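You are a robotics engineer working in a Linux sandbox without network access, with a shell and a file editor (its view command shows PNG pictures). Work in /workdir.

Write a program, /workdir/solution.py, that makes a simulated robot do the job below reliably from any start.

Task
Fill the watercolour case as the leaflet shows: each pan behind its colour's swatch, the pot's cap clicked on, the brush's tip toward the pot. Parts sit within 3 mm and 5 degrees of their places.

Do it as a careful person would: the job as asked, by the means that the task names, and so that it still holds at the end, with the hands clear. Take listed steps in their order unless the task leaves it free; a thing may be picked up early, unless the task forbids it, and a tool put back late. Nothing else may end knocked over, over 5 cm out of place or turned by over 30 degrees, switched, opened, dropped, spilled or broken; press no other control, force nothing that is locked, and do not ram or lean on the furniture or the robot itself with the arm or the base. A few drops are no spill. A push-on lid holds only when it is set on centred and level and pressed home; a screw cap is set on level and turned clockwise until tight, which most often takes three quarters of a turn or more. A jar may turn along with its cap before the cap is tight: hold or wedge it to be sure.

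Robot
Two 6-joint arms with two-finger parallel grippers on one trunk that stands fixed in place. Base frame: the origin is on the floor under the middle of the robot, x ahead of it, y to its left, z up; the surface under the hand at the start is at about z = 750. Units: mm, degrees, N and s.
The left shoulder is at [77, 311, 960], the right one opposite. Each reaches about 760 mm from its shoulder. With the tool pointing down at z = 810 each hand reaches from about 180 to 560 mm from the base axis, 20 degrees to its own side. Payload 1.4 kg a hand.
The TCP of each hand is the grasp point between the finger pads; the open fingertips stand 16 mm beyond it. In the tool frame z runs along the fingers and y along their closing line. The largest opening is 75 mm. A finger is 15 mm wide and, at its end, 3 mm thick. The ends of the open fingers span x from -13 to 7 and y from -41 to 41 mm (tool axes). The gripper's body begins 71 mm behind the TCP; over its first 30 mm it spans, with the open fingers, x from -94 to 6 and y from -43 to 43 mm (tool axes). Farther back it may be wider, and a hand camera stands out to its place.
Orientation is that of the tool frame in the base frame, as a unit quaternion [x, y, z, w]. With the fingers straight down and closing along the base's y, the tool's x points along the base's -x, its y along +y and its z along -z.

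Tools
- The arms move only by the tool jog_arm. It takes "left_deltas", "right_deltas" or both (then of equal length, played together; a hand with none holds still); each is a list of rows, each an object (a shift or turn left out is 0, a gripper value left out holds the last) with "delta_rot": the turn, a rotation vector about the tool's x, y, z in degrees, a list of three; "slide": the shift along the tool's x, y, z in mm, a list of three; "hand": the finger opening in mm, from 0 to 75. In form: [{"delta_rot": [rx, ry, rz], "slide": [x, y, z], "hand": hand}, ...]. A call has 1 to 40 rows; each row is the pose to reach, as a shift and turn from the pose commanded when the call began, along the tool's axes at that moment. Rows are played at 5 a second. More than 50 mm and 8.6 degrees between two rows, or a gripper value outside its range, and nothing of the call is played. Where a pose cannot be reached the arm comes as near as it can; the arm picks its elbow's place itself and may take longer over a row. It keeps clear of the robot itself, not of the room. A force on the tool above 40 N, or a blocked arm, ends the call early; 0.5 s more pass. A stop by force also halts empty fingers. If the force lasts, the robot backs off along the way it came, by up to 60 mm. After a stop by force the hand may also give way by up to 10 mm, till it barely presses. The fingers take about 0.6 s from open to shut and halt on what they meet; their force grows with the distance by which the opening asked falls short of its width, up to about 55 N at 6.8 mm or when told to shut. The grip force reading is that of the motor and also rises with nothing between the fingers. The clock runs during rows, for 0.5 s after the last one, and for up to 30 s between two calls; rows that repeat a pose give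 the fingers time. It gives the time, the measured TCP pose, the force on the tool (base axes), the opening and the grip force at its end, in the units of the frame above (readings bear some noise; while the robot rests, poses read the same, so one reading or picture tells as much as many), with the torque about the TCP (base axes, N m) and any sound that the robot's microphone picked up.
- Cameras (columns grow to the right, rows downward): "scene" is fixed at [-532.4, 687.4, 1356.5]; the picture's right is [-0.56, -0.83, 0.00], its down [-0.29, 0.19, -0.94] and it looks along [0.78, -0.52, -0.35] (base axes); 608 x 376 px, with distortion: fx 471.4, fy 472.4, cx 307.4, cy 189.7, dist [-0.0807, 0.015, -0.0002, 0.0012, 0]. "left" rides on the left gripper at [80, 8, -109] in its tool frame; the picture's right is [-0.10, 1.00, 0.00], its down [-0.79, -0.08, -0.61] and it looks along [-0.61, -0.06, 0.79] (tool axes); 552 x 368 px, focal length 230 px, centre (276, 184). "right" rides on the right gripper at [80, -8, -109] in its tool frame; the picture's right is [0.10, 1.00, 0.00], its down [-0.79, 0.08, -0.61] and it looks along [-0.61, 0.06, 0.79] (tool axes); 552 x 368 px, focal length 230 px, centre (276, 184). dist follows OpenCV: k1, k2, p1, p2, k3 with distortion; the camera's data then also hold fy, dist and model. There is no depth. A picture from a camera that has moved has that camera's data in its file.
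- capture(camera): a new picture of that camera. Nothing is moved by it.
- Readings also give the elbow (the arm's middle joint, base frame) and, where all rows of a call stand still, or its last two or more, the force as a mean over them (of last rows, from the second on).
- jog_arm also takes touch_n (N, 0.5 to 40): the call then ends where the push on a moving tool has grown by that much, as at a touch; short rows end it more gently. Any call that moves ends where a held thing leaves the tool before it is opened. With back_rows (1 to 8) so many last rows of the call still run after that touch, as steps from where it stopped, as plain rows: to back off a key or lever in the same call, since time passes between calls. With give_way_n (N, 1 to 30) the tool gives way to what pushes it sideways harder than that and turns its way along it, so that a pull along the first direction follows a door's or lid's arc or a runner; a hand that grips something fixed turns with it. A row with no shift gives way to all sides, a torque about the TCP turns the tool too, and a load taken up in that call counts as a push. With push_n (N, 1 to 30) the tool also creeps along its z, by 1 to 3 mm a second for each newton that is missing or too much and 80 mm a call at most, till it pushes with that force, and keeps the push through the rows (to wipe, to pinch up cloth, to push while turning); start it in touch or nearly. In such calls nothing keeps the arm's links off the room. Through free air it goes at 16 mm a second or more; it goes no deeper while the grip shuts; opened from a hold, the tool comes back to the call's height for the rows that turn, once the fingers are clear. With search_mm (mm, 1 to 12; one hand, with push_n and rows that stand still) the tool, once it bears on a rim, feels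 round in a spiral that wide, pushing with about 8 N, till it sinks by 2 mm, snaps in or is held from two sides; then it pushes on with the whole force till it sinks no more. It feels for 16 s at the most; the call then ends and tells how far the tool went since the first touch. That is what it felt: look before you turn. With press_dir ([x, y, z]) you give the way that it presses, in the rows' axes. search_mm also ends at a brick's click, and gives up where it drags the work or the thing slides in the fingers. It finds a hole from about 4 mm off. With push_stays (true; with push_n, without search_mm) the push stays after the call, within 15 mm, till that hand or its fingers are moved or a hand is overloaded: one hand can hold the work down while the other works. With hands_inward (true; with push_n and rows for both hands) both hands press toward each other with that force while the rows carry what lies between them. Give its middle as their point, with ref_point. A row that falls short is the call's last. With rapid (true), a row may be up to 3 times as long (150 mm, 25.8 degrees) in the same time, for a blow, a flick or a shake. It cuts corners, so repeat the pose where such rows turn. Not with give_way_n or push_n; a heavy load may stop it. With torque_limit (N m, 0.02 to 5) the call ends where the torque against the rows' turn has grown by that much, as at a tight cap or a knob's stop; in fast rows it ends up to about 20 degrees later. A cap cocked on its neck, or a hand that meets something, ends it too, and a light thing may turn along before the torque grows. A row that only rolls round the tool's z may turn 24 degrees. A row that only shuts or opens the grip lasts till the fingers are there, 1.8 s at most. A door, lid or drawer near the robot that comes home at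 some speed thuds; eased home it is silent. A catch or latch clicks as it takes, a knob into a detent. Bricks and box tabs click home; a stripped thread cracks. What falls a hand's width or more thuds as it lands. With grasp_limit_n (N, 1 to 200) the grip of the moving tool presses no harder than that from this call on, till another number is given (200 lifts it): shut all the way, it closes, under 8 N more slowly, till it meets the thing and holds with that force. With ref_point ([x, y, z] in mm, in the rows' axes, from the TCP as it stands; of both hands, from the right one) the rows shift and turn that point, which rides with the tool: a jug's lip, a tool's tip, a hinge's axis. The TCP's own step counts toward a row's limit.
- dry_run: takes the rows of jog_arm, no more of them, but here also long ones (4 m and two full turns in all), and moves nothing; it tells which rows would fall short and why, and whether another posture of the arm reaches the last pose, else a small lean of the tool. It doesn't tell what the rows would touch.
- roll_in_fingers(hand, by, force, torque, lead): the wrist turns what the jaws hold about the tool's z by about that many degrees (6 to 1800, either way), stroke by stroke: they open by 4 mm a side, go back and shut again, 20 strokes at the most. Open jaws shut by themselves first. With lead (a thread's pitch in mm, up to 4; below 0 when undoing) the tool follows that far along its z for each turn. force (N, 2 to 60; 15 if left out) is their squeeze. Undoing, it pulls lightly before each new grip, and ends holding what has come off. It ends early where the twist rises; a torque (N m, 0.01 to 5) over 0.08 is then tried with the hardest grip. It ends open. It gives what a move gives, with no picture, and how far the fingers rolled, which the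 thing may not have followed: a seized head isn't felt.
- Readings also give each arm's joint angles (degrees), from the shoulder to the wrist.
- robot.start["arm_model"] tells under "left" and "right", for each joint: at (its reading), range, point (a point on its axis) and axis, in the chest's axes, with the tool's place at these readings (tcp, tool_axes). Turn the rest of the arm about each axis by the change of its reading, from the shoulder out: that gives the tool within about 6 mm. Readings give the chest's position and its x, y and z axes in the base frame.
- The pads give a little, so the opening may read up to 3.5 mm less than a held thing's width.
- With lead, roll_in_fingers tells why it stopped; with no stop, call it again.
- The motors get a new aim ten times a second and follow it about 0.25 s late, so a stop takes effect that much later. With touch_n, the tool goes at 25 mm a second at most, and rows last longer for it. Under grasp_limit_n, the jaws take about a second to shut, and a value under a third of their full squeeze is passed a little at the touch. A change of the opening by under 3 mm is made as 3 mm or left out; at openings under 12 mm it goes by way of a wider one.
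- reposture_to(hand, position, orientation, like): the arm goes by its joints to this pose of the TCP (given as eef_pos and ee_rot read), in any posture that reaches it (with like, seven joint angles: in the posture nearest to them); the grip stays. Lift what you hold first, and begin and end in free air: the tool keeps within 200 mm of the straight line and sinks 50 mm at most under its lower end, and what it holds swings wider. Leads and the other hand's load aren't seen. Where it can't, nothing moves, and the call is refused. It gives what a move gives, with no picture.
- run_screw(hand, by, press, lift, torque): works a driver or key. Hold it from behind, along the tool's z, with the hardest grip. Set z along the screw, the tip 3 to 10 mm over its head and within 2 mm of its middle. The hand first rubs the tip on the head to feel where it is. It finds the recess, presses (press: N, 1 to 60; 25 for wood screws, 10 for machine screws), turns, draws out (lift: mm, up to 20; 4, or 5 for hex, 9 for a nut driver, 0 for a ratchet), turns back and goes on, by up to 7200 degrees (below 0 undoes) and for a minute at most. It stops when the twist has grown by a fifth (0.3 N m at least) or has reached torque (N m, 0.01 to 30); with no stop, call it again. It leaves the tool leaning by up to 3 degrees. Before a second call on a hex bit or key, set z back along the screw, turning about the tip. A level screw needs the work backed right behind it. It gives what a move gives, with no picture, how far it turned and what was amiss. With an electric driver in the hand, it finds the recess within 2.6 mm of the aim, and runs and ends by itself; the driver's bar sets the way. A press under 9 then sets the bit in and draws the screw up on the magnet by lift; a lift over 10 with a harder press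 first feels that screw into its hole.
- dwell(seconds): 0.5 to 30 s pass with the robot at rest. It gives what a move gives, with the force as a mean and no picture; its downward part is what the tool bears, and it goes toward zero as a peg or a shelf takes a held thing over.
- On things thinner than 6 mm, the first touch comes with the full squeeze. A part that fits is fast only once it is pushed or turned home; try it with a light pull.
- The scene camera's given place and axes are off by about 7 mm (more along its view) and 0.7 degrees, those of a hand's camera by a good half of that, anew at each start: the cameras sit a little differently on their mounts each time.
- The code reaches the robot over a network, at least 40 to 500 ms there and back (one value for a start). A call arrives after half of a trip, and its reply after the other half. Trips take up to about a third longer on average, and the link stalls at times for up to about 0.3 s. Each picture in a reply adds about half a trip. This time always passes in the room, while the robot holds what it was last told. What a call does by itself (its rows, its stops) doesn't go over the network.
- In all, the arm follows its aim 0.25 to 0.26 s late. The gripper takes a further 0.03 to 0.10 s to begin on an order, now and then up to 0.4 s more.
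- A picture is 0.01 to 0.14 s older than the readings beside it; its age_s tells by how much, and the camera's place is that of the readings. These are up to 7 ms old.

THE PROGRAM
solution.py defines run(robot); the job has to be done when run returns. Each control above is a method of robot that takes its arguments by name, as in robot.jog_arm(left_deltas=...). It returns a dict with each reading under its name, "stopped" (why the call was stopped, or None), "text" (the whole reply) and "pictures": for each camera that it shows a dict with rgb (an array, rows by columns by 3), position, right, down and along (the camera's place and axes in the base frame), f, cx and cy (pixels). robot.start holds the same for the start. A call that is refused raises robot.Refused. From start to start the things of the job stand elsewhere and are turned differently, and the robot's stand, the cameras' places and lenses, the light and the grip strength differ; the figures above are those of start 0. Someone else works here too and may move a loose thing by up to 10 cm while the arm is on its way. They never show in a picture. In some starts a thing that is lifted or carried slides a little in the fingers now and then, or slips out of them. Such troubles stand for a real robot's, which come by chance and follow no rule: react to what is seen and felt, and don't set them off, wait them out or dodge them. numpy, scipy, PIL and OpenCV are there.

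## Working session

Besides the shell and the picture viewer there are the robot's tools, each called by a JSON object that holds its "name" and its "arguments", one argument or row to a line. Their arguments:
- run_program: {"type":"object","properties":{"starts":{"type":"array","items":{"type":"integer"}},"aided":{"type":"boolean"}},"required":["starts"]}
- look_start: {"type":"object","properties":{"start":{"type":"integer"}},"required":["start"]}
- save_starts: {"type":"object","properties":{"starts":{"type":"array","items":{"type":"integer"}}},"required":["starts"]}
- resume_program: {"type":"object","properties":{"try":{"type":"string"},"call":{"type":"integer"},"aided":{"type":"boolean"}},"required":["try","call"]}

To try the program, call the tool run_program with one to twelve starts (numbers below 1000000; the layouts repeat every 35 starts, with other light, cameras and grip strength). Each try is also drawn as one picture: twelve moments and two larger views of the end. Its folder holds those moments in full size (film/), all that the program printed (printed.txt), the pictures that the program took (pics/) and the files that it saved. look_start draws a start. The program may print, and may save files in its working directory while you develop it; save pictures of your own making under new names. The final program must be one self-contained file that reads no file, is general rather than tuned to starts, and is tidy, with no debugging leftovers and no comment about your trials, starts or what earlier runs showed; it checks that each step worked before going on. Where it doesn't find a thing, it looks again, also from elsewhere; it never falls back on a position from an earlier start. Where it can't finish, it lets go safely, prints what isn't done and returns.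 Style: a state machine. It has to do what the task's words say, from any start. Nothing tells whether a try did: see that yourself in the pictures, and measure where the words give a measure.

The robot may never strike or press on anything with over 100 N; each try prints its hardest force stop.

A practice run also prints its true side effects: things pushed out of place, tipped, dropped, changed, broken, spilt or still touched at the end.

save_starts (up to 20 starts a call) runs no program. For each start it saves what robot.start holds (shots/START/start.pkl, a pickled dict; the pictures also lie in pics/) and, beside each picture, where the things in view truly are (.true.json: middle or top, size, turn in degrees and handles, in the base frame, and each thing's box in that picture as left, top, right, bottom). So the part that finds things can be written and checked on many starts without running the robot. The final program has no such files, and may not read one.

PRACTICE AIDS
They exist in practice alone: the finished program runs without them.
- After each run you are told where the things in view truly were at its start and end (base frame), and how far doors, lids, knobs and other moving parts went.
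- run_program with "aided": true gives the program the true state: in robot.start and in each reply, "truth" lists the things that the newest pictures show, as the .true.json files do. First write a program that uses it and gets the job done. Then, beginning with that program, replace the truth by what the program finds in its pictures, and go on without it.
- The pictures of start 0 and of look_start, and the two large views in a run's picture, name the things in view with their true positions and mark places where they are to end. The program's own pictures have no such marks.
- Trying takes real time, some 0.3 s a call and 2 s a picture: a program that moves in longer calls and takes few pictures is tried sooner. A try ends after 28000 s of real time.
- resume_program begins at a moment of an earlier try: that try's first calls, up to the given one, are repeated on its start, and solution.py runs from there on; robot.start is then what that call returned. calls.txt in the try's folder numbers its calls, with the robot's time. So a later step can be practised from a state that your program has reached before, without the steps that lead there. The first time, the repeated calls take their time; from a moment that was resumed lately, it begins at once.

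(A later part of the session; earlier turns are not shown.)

```bash
cd /workdir; cat src/d_arm.py src/e_world.py
```

```text
# ---------------------------------------------------------------- an arm

class Trouble(Exception):
    """A step did not go as planned."""


class Arm:
    """An arm's motion in the world's frame. Its readings are off, so it carries a model
    of their errors (joint offsets and a shift of its base), fitted to sightings of the case."""

    JOINTS = [0, 1, 3, 4, 5, 6]
    STRAIGHTEST_ELBOW, LONGEST_REACH, TRUNK_FRONT = 22, 620, 195
    WRIST, HEEL = (-44, 0, -180), (-110, 0, -110)
    ERROR_SPREAD = np.array([6, 3, 3, 3, 3, 3, 25, 25, 25])
    SIGHTING_SPREAD = np.array([0.8, 0.8, 0.8, 0.2, 0.2, 0.2])

    def __init__(self, robot, name):
        self.robot, self.name, self.side = robot, name, 1 if name == "left" else -1
        model = robot.start["arm_model"][name]
        chest = pose(robot.start["chest position"], np.transpose(robot.start["chest axes"]))
        self.zero, self.limits, points, axes = (np.array(model[key], float)[self.JOINTS]
                                                for key in ("at", "range", "point", "axis"))
        self.limits[2, 0] = self.STRAIGHTEST_ELBOW
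        self.points, self.axes = apply(chest, points), unit(axes @ chest[:3, :3].T)
        self.tool_at_zero = twist(untwist(chest @ pose(model["tcp"], np.transpose(model["tool_axes"]))))
        self.mount, self.cast = camera_mount(self.side), np.ones(3)
        self.error, self.trim, self.sightings = np.zeros(9), np.eye(4), []
        self.parked, self.measured, self.gripping, self.heard_snap = True, False, False, False
        self.take_readings(robot.start)

    def chain(self, joints):
        """The tool's pose at these joint angles, and its Jacobian."""
        T, points, axes = np.eye(4), [], []
        for point, axis, angle in zip(self.points, self.axes, joints - self.zero):
            points.append(T[:3, :3] @ point + T[:3, 3])
            axes.append(T[:3, :3] @ axis)
            R = rotation(axis * angle)
            T = T @ pose(point - R @ point, R)
        T = T @ self.tool_at_zero
        return T, np.vstack([np.cross(axes, T[:3, 3] - points).T * RAD, np.transpose(axes)])

    def invert(self, T, joints):
        weights, last = np.array([1, 1, 1, 4, 4, 4]), np.inf
        for _ in range(40):
            reached, jacobian = self.chain(joints)
            miss, A = gap(reached, T) * weights, jacobian * weights[:, None]
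            size = np.linalg.norm(miss)
            if size < 0.02 or abs(last - size) < 0.002 * size:
                break
            step = np.linalg.solve(A.T @ A + 0.02 * np.eye(6), A.T @ miss)
            joints, last = joints + step * min(1, 25 / np.abs(step).max()), size
            joints[2] = max(joints[2], self.STRAIGHTEST_ELBOW - 5)
        return joints, size < 0.3

    def predict(self, joints):
        return pose(self.error[6:]) @ self.chain(joints + self.error[:6])[0]

    @property
    def tool(self):
        return self.trim @ self.predict(self.joints)

    @property
    def practised(self):
        return len(self.sightings) >= 3

    def solve(self, T):
        """The joint readings for a pose of the tool, and how many degrees they have to spare."""
        near_trunk = apply(T, [self.mount[:3, 3], self.HEEL])[:, 0].min() < self.TRUNK_FRONT
        T = pose(-self.error[6:]) @ T
        if near_trunk or np.linalg.norm(apply(T, self.WRIST) - self.points[1]) > self.LONGEST_REACH:
            return self.joints, -np.inf
        joints, reached = self.invert(T, np.array([20, 50, 70, 50, 90, 0.0]))
        joints = joints - self.error[:6]
        spare = np.minimum(joints - self.limits[:, 0], self.limits[:, 1] - joints)
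        spare[2] /= 3       # a nearly straight arm moves and reads erratically
        return joints, spare.min() if reached else -np.inf

    def sighted(self, tool, exact):
        """Takes in where the tool was seen to be."""
        if exact:
            self.sightings = [(joints, T) for joints, T in self.sightings if np.abs(joints - self.joints).max() > 4]
            self.sightings.append((self.joints, tool))
            for _ in range(3):
                rows, misses = [np.diag(1 / self.ERROR_SPREAD)], [-self.error / self.ERROR_SPREAD]
                for joints, T in self.sightings:
                    jacobian = np.c_[self.chain(joints + self.error[:6])[1], np.eye(6, 3)]
                    rows.append(jacobian / self.SIGHTING_SPREAD[:, None])
                    misses.append(gap(self.predict(joints), T) / self.SIGHTING_SPREAD)
                self.error = self.error + np.linalg.lstsq(np.vstack(rows), np.concatenate(misses), rcond=None)[0]
        self.trim = tool @ inverse(self.predict(self.joints))

    def take_readings(self, reply):
        name = self.name
        self.reading = pose(reply[name + "_eef_pos"], Rotation.from_quat(reply[name + "_ee_rot"]).as_matrix())
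        self.joints = self.invert(self.reading, np.array(reply[name + "_joint angles"], float)[self.JOINTS])[0]
        self.opening = reply[name + "_grip_width"]

    def listen(self, reply):
        self.heard_snap |= any(sound in str(reply.get("heard")) for sound in ("snap", "click"))

    def jog(self, rows, **options):
        try:
            reply = self.robot.jog_arm(**{self.name + "_deltas": rows}, **options)
        except self.robot.Refused as refusal:
            raise Trouble(refusal) from None
        self.take_readings(reply)
        self.listen(reply)
        if reply["stopped"] and "touch_n" not in options:
            raise Trouble(reply["stopped"])
        return reply

    def follow(self, stops, pace, opening=None):
        """Goes through poses given as the arm reads them, by at most `pace` a row."""
        poses = [self.reading]
        for stop in stops:
            last, step = poses[-1], untwist(inverse(poses[-1]) @ stop)
            count = 1 + int(max(np.linalg.norm(step[:3]) / pace, np.linalg.norm(step[3:]) / 7))
            poses += [last @ twist(step * (k + 1) / count) for k in range(count)]
        poses += poses[-1:] * 2
        hand = {} if opening is None else {"hand": float(opening)}
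        for first in range(0, len(poses) - 1, 24):
            steps = [untwist(inverse(poses[first]) @ T) for T in poses[first + 1:first + 25]]
            self.jog([{"slide": step[:3].tolist(), "delta_rot": step[3:].tolist(), **hand} for step in steps])

    def joints_for(self, T):
        joints, spare = self.solve(inverse(self.trim) @ T)
        if spare < -1:
            raise Trouble("out of reach")
        return joints

    def move(self, T, pace=10, opening=None):
        """A short, straight move."""
        self.follow([self.chain(self.joints_for(T))[0]], pace, opening)

    def lift(self, height, pace=10, least_spare=-1):
        """Goes up, as straight as the arm reaches. An open finger that lies under a part draws back first."""
        if not self.gripping and abs(self.tool[2, 1]) > 0.2:
            self.move(self.tool @ pose(-Z * 14), pace)
        inward = unit(self.points[1] - self.tool[:3, 3])
        poses = [pose(way * height) @ self.tool for way in (Z, 0.7 * Z, 0.4 * Z, -self.tool[:3, 2], Z + inward)]
        spares = [min(self.solve(inverse(self.trim) @ T)[1], least_spare) for T in poses]
        if max(spares) >= -1:
            self.move(poses[np.argmax(spares)], pace)

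    def travel(self, T, headroom, pace, opening=None):
        """A long move. `headroom` tells by how much a pose on the way has to be raised."""
        self.trim, self.parked = np.eye(4), False
        start, joints = self.tool, self.joints_for(T)
        count = 2 + int(max(distance(start, T) / 20, np.abs(joints - self.joints).max() / 5))
        shares = np.linspace(0, 1, count)
        route = [self.joints + share * (joints - self.joints) for share in shares]
        poses = [self.predict(joints) for joints in route]
        rises = np.array([start[2, 3] + share * (T[2, 3] - start[2, 3]) - P[2, 3] for share, P in zip(shares, poses)])
        extra = np.pad([headroom(raised(P, rise)) for P, rise in zip(poses, rises)], 1)
        rises += np.max([extra[:-2], extra[1:-1], extra[2:]], axis=0)
        stops = [raised(self.chain(joints)[0], rise) for joints, rise in zip(route, rises)]
        self.follow(stops + [self.chain(joints)[0]], pace, opening)

    def push_down(self, force):
        """Presses down. The soft wrist would make a leaning hand slide ahead, so the push aims behind."""
        down = unit(-Z - 0.6 * self.tool[:3, 2] * (X + Y)) @ self.tool[:3, :3]
        if force <= 30:
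            self.jog([{"slide": [0, 0, 0]}] * 8, push_n=force, press_dir=down.tolist())
        else:
            self.jog([{"slide": (down * depth).tolist()} for depth in range(1, 16)], touch_n=force - 30)

    def open(self, opening):
        self.gripping = False
        self.jog([{"hand": float(opening)}] * 2)

    def shut(self, force):
        self.gripping = True
        self.jog([{"hand": 0.0}] * 3, grasp_limit_n=force)

    def capture(self):
        reply = self.robot.capture(camera=self.name)
        self.listen(reply)
        return View(reply["pictures"][self.name], self.cast, self.tool, self.mount, self.opening)

    def measure_mount(self):
        """Finds where the camera sits on the hand, from the fingers' outlines."""
        views = []
        for opening in (14, 40, 75):
            self.open(opening)
            views.append(self.capture())
        tool = views[0].tool
        for view in views:
            view.tool = tool
        result = fit(views, finger_edges, tool, (4, 4, 4, 0.3, 0.3, 0.3), reaches=(20, 14, 8, 4, 3, 2),
                     screens=lambda view: [])
        if result.quality > 0.5:
            self.mount, self.measured = inverse(result.pose) @ tool @ self.mount, True


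# ---------------------------------------------------------------- what is known of the scene

Place = namedtuple("Place", "name shape seat")
PLACES = [Place(name + " pan", PANS[name], pose(SWATCHES[name] + POCKET_FROM_SWATCH)) for name in PAINTS] + [
    Place("water pot", POT, pose(RING)),
    Place("pot cap", CAP, pose(RING + Z * 36)),
    Place("brush", BRUSH, pose(BRUSH_SEAT, rotation(Z * -90)))]
PAN_PLACES, (POT_PLACE, CAP_PLACE, BRUSH_PLACE) = PLACES[:-3], PLACES[-3:]

# How far a part may be from a guess of its pose, if it lies ...
LYING = (10, 10, 0.6, 0.3, 0.3, 10)       # on a known level
ABOUT_LYING = (10, 10, 2, 1, 1, 10)       # the same, seen from a pose that is less well known
SEATED = (2, 2, 0.3, 0.3, 0.3, 3)         # in its place
UPRIGHT = (10, 10, 10, 0.5, 0.5, 10)      # on any level
ASKEW = (5, 5, 5, 12, 12, 10)             # anyhow
TUMBLED = (10, 10, 0.6, 0.3, 0.3, 10)     # on its side or its top, at a known height (along the world's axes)
IN_HAND = (1, 0.5, 1.2, 1, 1.2, 1)        # between the fingers (y along their closing line, z up)
SLIPPED = (1, 0.7, 6, 1.5, 10, 1.5)       # the same, after a slip
TABLE_GLOW = np.array([1, 0.85, 0.65])    # the tint of the light on an upright face


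class Thing:
    def __init__(self, shape, T):
        self.shape, self.pose = shape, T
        self.place = None                 # where it is seated
        self.sightings, self.colours = 0, []

    def is_like(self, shape):
        return type(self.shape) is type(shape)

    @property
    def tumbled(self):
        return self.shape is not BRUSH and tilt(self.pose) > TUMBLED_TILT


def paint_colour(view, T):
    """A pan's paint as a share of its white rim's brightness; None if no even paint shows."""
    grid = apply(T, list(itertools.product(np.linspace(-14, 14, 9), np.linspace(-8, 8, 5), [PAN.face])))
    grid = grid[view.shows(grid, view.hand(), 0)]
    if len(grid) < 10:
        return None
    paint = view.sample(view.project(grid)[None])[0]
    across = [(x, side * y, PAN.face)
              for x in np.linspace(-16, 16, 9) for side in (1, -1) for y in np.linspace(11.5, 14, 6)]
    rim = view.sample(view.project(apply(T, across)).reshape(-1, 6, 2)).max(axis=1)
    white = np.percentile(rim.mean(axis=1), 70)
    middle = np.median(paint, axis=0)
    even = np.percentile(np.abs(paint - middle).max(axis=1), 90) < 0.15 * white
    return middle / white if even else None


def colour_costs(colours):
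    """How badly a pan's colour samples go with each paint. Glare adds white to a sample."""
    paints, costs = np.array(list(PAINTS.values())) / 225, []
    for colour in colours:
        glare = np.linspace(0, 0.8, 17)[:, None, None]
        misses = colour - (paints + glare * (1 - paints))
        brightness = misses.mean(axis=2)
        hue = np.square(misses - brightness[..., None]).sum(axis=2)
        costs.append(np.log1p((hue / 0.06 ** 2 + (brightness / 0.12) ** 2 + 4 * glare[..., 0]).min(axis=0) / 2))
    return np.mean(costs, axis=0)


def painted(view, shape, T):
    """The shape, for a pan in the paint that shows at that pose; None if there is no such paint."""
    if not isinstance(shape, Pan):
        return shape
    colour = paint_colour(view, T)
    return None if colour is None else PAN_PLACES[colour_costs([colour]).argmin()].shape


def tumbled_colour(views, shape, T):
    """The paint of a pan at a pose; None if the pictures do not bear out which way it faces.
    Paint that does not face up is taken to be the shape's, until the pan is turned over."""
    rise, view = max(((unit(apply(inverse(T), view.camera[:3, 3]) - PAN.middle)[2], view) for view in views),
                     key=lambda option: abs(option[0]))
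    colour, paint = paint_colour(view, T if rise > 0 else T @ PAN.overturned), 1 - shape.off_paint / WHITE
    if colour is None or abs(rise) < 0.2:
        return None
    white = colour.min() > 0.75
    if abs(90 - tilt(T)) < 90 - TUMBLED_TILT:
        lights = np.array([level * TABLE_GLOW ** share for level in np.linspace(0.5, 1.1, 7) for share in (0, 0.5, 1)])
        white = np.linalg.norm(lights - colour, axis=1).min() < np.linalg.norm(lights * paint - colour, axis=1).min()
    if white == (rise > 0):
        return None
    return colour if tilt(T) < TUMBLED_TILT else paint


class World:
    def __init__(self):
        self.case = self.ground = None
        self.things = []
        self.stands = []
        self.held, self.hold = None, None     # the part in the fingers, and its pose in the tool's frame

    def height(self, level):
        return self.case[2, 3] + level

    def over_case(self, T, margin=0):
        x, y, _ = apply(inverse(self.case), T[:3, 3])
        return abs(x) < CASE_X + margin and abs(y) < CASE_Y + margin

    def seated(self, place):
        return next((thing for thing in self.things if thing.place is place), None)

    def parts(self, skip=None):
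        return [(thing.pose, thing.shape.solid) for thing in self.things if thing not in (skip, self.held)]

    def obstacles(self, skip=None):
        return ([(self.ground, solid) for solid in GROUND] + self.stands + self.parts(skip)
                + [(self.case, solid) for solid in [CASE_FLOOR] + CASE_FRAME + CASE_FITTINGS])

    def screens(self, thing):
        """What may hide a part in the case from a camera."""
        return lambda view: view.hand() + self.parts(thing) + [(self.case, solid) for solid in CASE_FITTINGS]

    def spare_poses(self, thing, place):
        """Free spots for a part on the table before the mat, where both arms reach."""
        front = min(MAT_FRONT, apply(inverse(self.ground) @ self.case, CASE_FLOOR.corners)[:, 0].min() - 30)
        level = TABLE + thing.shape.lies_at[0]
        poses = [self.ground @ pose((front - back, y - self.ground[1, 3], level), place.seat[:3, :3])
                 for back in (35, 75) for y in (0, 70, -70, 140, -140)]
        return [T for T in poses if all(solid.clearance(apply(inverse(P) @ T, thing.shape.solid.skin)).min() > 22
                                        for P, solid in self.parts(thing))]

    def clearance(self, tool, opening, skip):
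        points = apply(tool, hand_points(opening))
        points = points[points[:, 2] < self.height(70)]
        return min(solid.clearance(apply(inverse(T), points)).min(initial=50) for T, solid in self.obstacles(skip))

    def headroom(self, tool):
        """By how much the hand and its load have to rise to pass over all things."""
        if self.case is None:
            return 0
        points, rise = apply(tool, hand_points(45)), 0
        if self.held:
            points = np.vstack([points, apply(tool @ self.hold, self.held.shape.solid.skin)])
        for T, solid in self.obstacles():
            local, top = apply(inverse(T), points)[:, :2], apply(T, solid.corners)[:, 2].max()
            low, high = solid.corners[:, :2].min(axis=0) - 10, solid.corners[:, :2].max(axis=0) + 10
            rise = (top + 6 - points[((local > low) & (local < high)).all(axis=1), 2]).max(initial=rise)
        return rise

    # ---- the case

    def fit_case(self, view, guess, slack):
        shift = guess @ inverse(guess if self.case is None else self.case)
        pans = [place for place in PAN_PLACES if self.seated(place)]
        screens = [(guess, solid) for solid in CASE_FRAME + CASE_FITTINGS]
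        screens += [(shift @ T, solid) for T, solid in self.parts()]
        if self.held:
            screens.append((view.tool @ self.hold, self.held.shape.solid))

        def edges(view, eye):
            return np.vstack([case_edges(eye)] + [moved(seat, pan.top_edges(apply(inverse(seat), eye), 3, 0.5))
                                                  for _, pan, seat in pans])

        return fit([view], edges, guess, slack, 12, (5, 4, 3, 2, 1.5), view.tool, lambda view: view.hand() + screens)

    def track_case(self, view):
        """Fits the case near where it is expected."""
        results = []
        for depth, roll in ((0, 0), (3, 0), (-3, 0), (0, 1), (0, -1)):
            nudge = view.camera @ twist((0, 0, depth, 0, 0, roll)) @ inverse(view.camera)
            results.append(self.fit_case(view, nudge @ self.case, (2.5, 2.5, 2.5, 0.6, 0.6, 0.6)))
            if not 0 < results[-1].quality < 0.8:
                break
        return max(results, key=lambda result: result.quality)

    def seek_case(self, view):
        """Fits the case wherever its colours show, be they swatches or seated pans."""
        guess = guess_case(view)
        if guess is None or tilt(guess) > 15:
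            return None
        results = [self.fit_case(view, guess @ pose(shift), (30, 30, 30, 5, 5, 5))
                   for shift in (np.zeros(3), -POCKET_FROM_SWATCH - PAN.height * Z)]
        return max(results, key=lambda result: result.quality)

    def anchor(self, arm, view):
        """Corrects the view's and the arm's pose by the case; tells whether enough of it shows."""
        def sound(result):
            return result and result.quality > (0.78 if beside and result.support < 0.3 else 0.66)

        beside = self.case is None or not self.over_case(view.tool, 15)
        result = self.track_case(view) if arm.practised else None
        if not sound(result):
            result = self.seek_case(view)
            if not sound(result) or result.support < 0.2:
                return False
            if self.case is None:
                self.case = self.ground = levelled(result.pose)
            elif arm.practised and self.has_moved_to(result.pose):
                if result.quality < 0.78 or result.support < 0.3:
                    return False
                self.shift_case(levelled(result.pose, self.height(0)))
        elif result.support < (0.04 if self.held else 0.1):
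            return False
        view.tool = self.case @ inverse(result.pose) @ view.tool
        arm.sighted(view.tool, result.support > 0.3 and (not arm.practised or distance(view.tool, arm.tool) < 20))
        return True

    def has_moved_to(self, case):
        """The case can only slide: if it seems to have risen or sunk, the arm's readings are at fault."""
        x, y, z, _, _, yaw = np.abs(gap(self.case, case))
        return (max(x, y) > 8 or yaw > 2.5) and z < 12

    def shift_case(self, case):
        for thing in self.things:
            if thing.place:
                thing.pose = case @ inverse(self.case) @ thing.pose
        self.case = case

    # ---- the parts

    def nearest_level(self, shape, T):
        """The height at which a loose part would lie: on its stands, the mat or the table."""
        for stand, _ in self.stands if shape is BRUSH else ():
            if within(apply(inverse(stand), T[:3, 3])[:2], (30, 12)):
                return stand[2, 3]
        on_mat = apply(inverse(self.ground), T[:3, 3])[0] > MAT_FRONT - 15
        levels = [TABLE + shape.lies_at[0]] + [MAT + lift for lift in shape.lies_at if on_mat]
        return min(map(self.height, levels), key=lambda height: abs(height - T[2, 3]))

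    def settle(self, view, shape, guess, search=0, margin=0.1):
        """Fits a loose part: on the mat or the table, unless a free fit is better by that margin."""
        def screens(view):
            return view.hand() + [(self.case, solid) for solid in CASE_FITTINGS if self.over_case(guess)]

        free = locate([view], shape, guess, UPRIGHT, search, screens=screens)
        if free.quality < 0.3:
            return free
        askew = locate([view], shape, free.pose, ASKEW, screens=screens)
        if self.over_case(free.pose, 5):
            return askew
        height, face = self.nearest_level(shape, free.pose), view.project(apply(free.pose, Z * shape.face))
        start = levelled(pose(view.on_plane(face[None], height + shape.face)[0], free.pose[:3, :3]), height)
        level = locate([view], shape, start, LYING if view.anchored else ABOUT_LYING, reaches=(3, 2, 1.5))
        if free.quality > level.quality + 0.3 and distance(free.pose, level.pose) < 4:
            level = free
        return likelier(shape, level, askew, margin)

    def candidates(self, view, kind, levels, anywhere):
        """Fits of a kind of part to the patches in a picture, each with the part's shape."""
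        seeds = [(painted(view, kind, seed), seed) for level in levels
                 for outline in outlines(view, kind, self.height(level + kind.face))
                 if distance(outline, view.camera) < 380 and (anywhere or not self.over_case(outline))
                 for seed in kind.seeds(outline)]
        return [(shape, self.settle(view, shape, seed)) for shape, seed in seeds if shape]

    def notice(self, view, sought=None):
        """Takes in the parts that a picture shows standing upright beside the case. Without the case
        in it, the picture moves only the part that is sought, which has to be where this hand sees it."""
        for kind in (PAN, POT, CAP, BRUSH):
            level, taken = MAT + kind.lies_at[-1], []
            for shape, result in sorted(self.candidates(view, kind, [level], False), key=lambda c: -c[1].support):
                T = result.pose
                if (result.quality > shape.least_quality and result.support > 0.6 and tilt(T) < 3
                        and T[2, 3] < self.height(level + 4) and all(distance(T, other) > 18 for other in taken)):
                    taken.append(T)
                    self.record(view, shape, levelled(T, self.nearest_level(shape, T)), sought)

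    def record(self, view, shape, T, sought):
        colours = [paint_colour(view, T)] if isinstance(shape, Pan) else []
        if colours and colours[0] is None:
            return
        thing = next((t for t in self.things if t.is_like(shape) and distance(t.pose, T) < 18), None)
        if thing is None:
            thing = Thing(shape, T)
            self.things.append(thing)
        if not thing.place:
            if view.anchored or thing is sought:
                thing.pose = alike(shape, T, thing.pose)
            thing.sightings += 1
            thing.colours += colours
        if shape is BRUSH and T[2, 3] > self.height(MAT + 12) and not self.stands:
            self.stands = [(T, solid) for solid in BRUSH.stands]

    def has_room(self, shape, T, overlap):
        """Whether a part might lie at that pose."""
        points = apply(T, np.vstack([shape.solid.skin, shape.solid.corners.mean(axis=0)]))
        fits_in = isinstance(shape, Pan) or tilt(T) < TUMBLED_TILT
        return points[:, 2].min() < self.height(45 if shape is CAP else 30) and all(
            solid.clearance(apply(inverse(P), points)).min() > -overlap
            for P, solid in self.obstacles() if not (fits_in and solid in CASE_FRAME + CASE_FITTINGS))

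    def resting_spots(self, views):
        """A grid of spots that the pictures show, on the levels where something might rest."""
        for x, y in itertools.product(range(-245, 200, 48), range(-432, 433, 48)):
            in_case = self.over_case(self.ground @ pose((x, y, 0)), 15)
            for level in [MAT if x > MAT_FRONT else TABLE] + [0, 9, PAN.height] * int(in_case):
                spot = self.ground @ pose((x, y, level))
                if all(distance(spot, view.camera) < 330 and view.shows(spot[None, :3, 3], view.hand())
                       for view in views):
                    yield spot

    def discover(self, views, shape):
        """Takes in parts of a shape however and wherever they lie, if two pictures agree on them."""
        def plausible(T, overlap):
            return all(shape.looks_right(view, T) for view in views) and self.has_room(shape, T, overlap)

        is_pan = isinstance(shape, Pan)
        if is_pan:
            seeds = list(tumbled_poses(*views))
        else:
            seeds = [result.pose for view in views for _, result in self.candidates(view, shape, (0, 20), True)]
        for spot in self.resting_spots(views) if isinstance(shape, Round) else ():
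            rests = shape.rests((70, 90, 110) if self.over_case(spot, 25) else (90,))
            seeds += scan(views, shape.contour, [spot @ T for T in rests], 24)[:12]
        results = [fit(views, shape.tumbled_edges, T, ASKEW, reaches=(6, 4, 3, 2, 2), screens=self.screens(None))
                   for T in seeds if plausible(T, 7)]
        for result in sorted(results, key=lambda result: -result.score):
            if result.quality > 0.65 and result.support > 1.2 and plausible(result.pose, 3):
                thing = Thing(shape, result.pose)
                if not is_pan:
                    return self.things.append(thing)
                thing.colours = [tumbled_colour(views, shape, result.pose)]
                if thing.colours[0] is not None:
                    self.things.append(thing)

    def thing_for(self, place):
        """The loose part that belongs in a place, if it is known."""
        loose = [thing for thing in self.things if thing.is_like(place.shape) and not thing.place]
        if not isinstance(place.shape, Pan) or not loose:
            return max(loose, key=lambda thing: thing.sightings, default=None)
        empty = [k for k, other in enumerate(PAN_PLACES) if not self.seated(other)]
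        costs = np.transpose([colour_costs(thing.colours)[empty] for thing in loose])
        _, choices = linear_sum_assignment(np.c_[costs, np.full((len(empty),) * 2, 2.0)])
        choice = choices[[PAN_PLACES[k].name for k in empty].index(place.name)]
        return loose[choice] if choice < len(loose) else None
```

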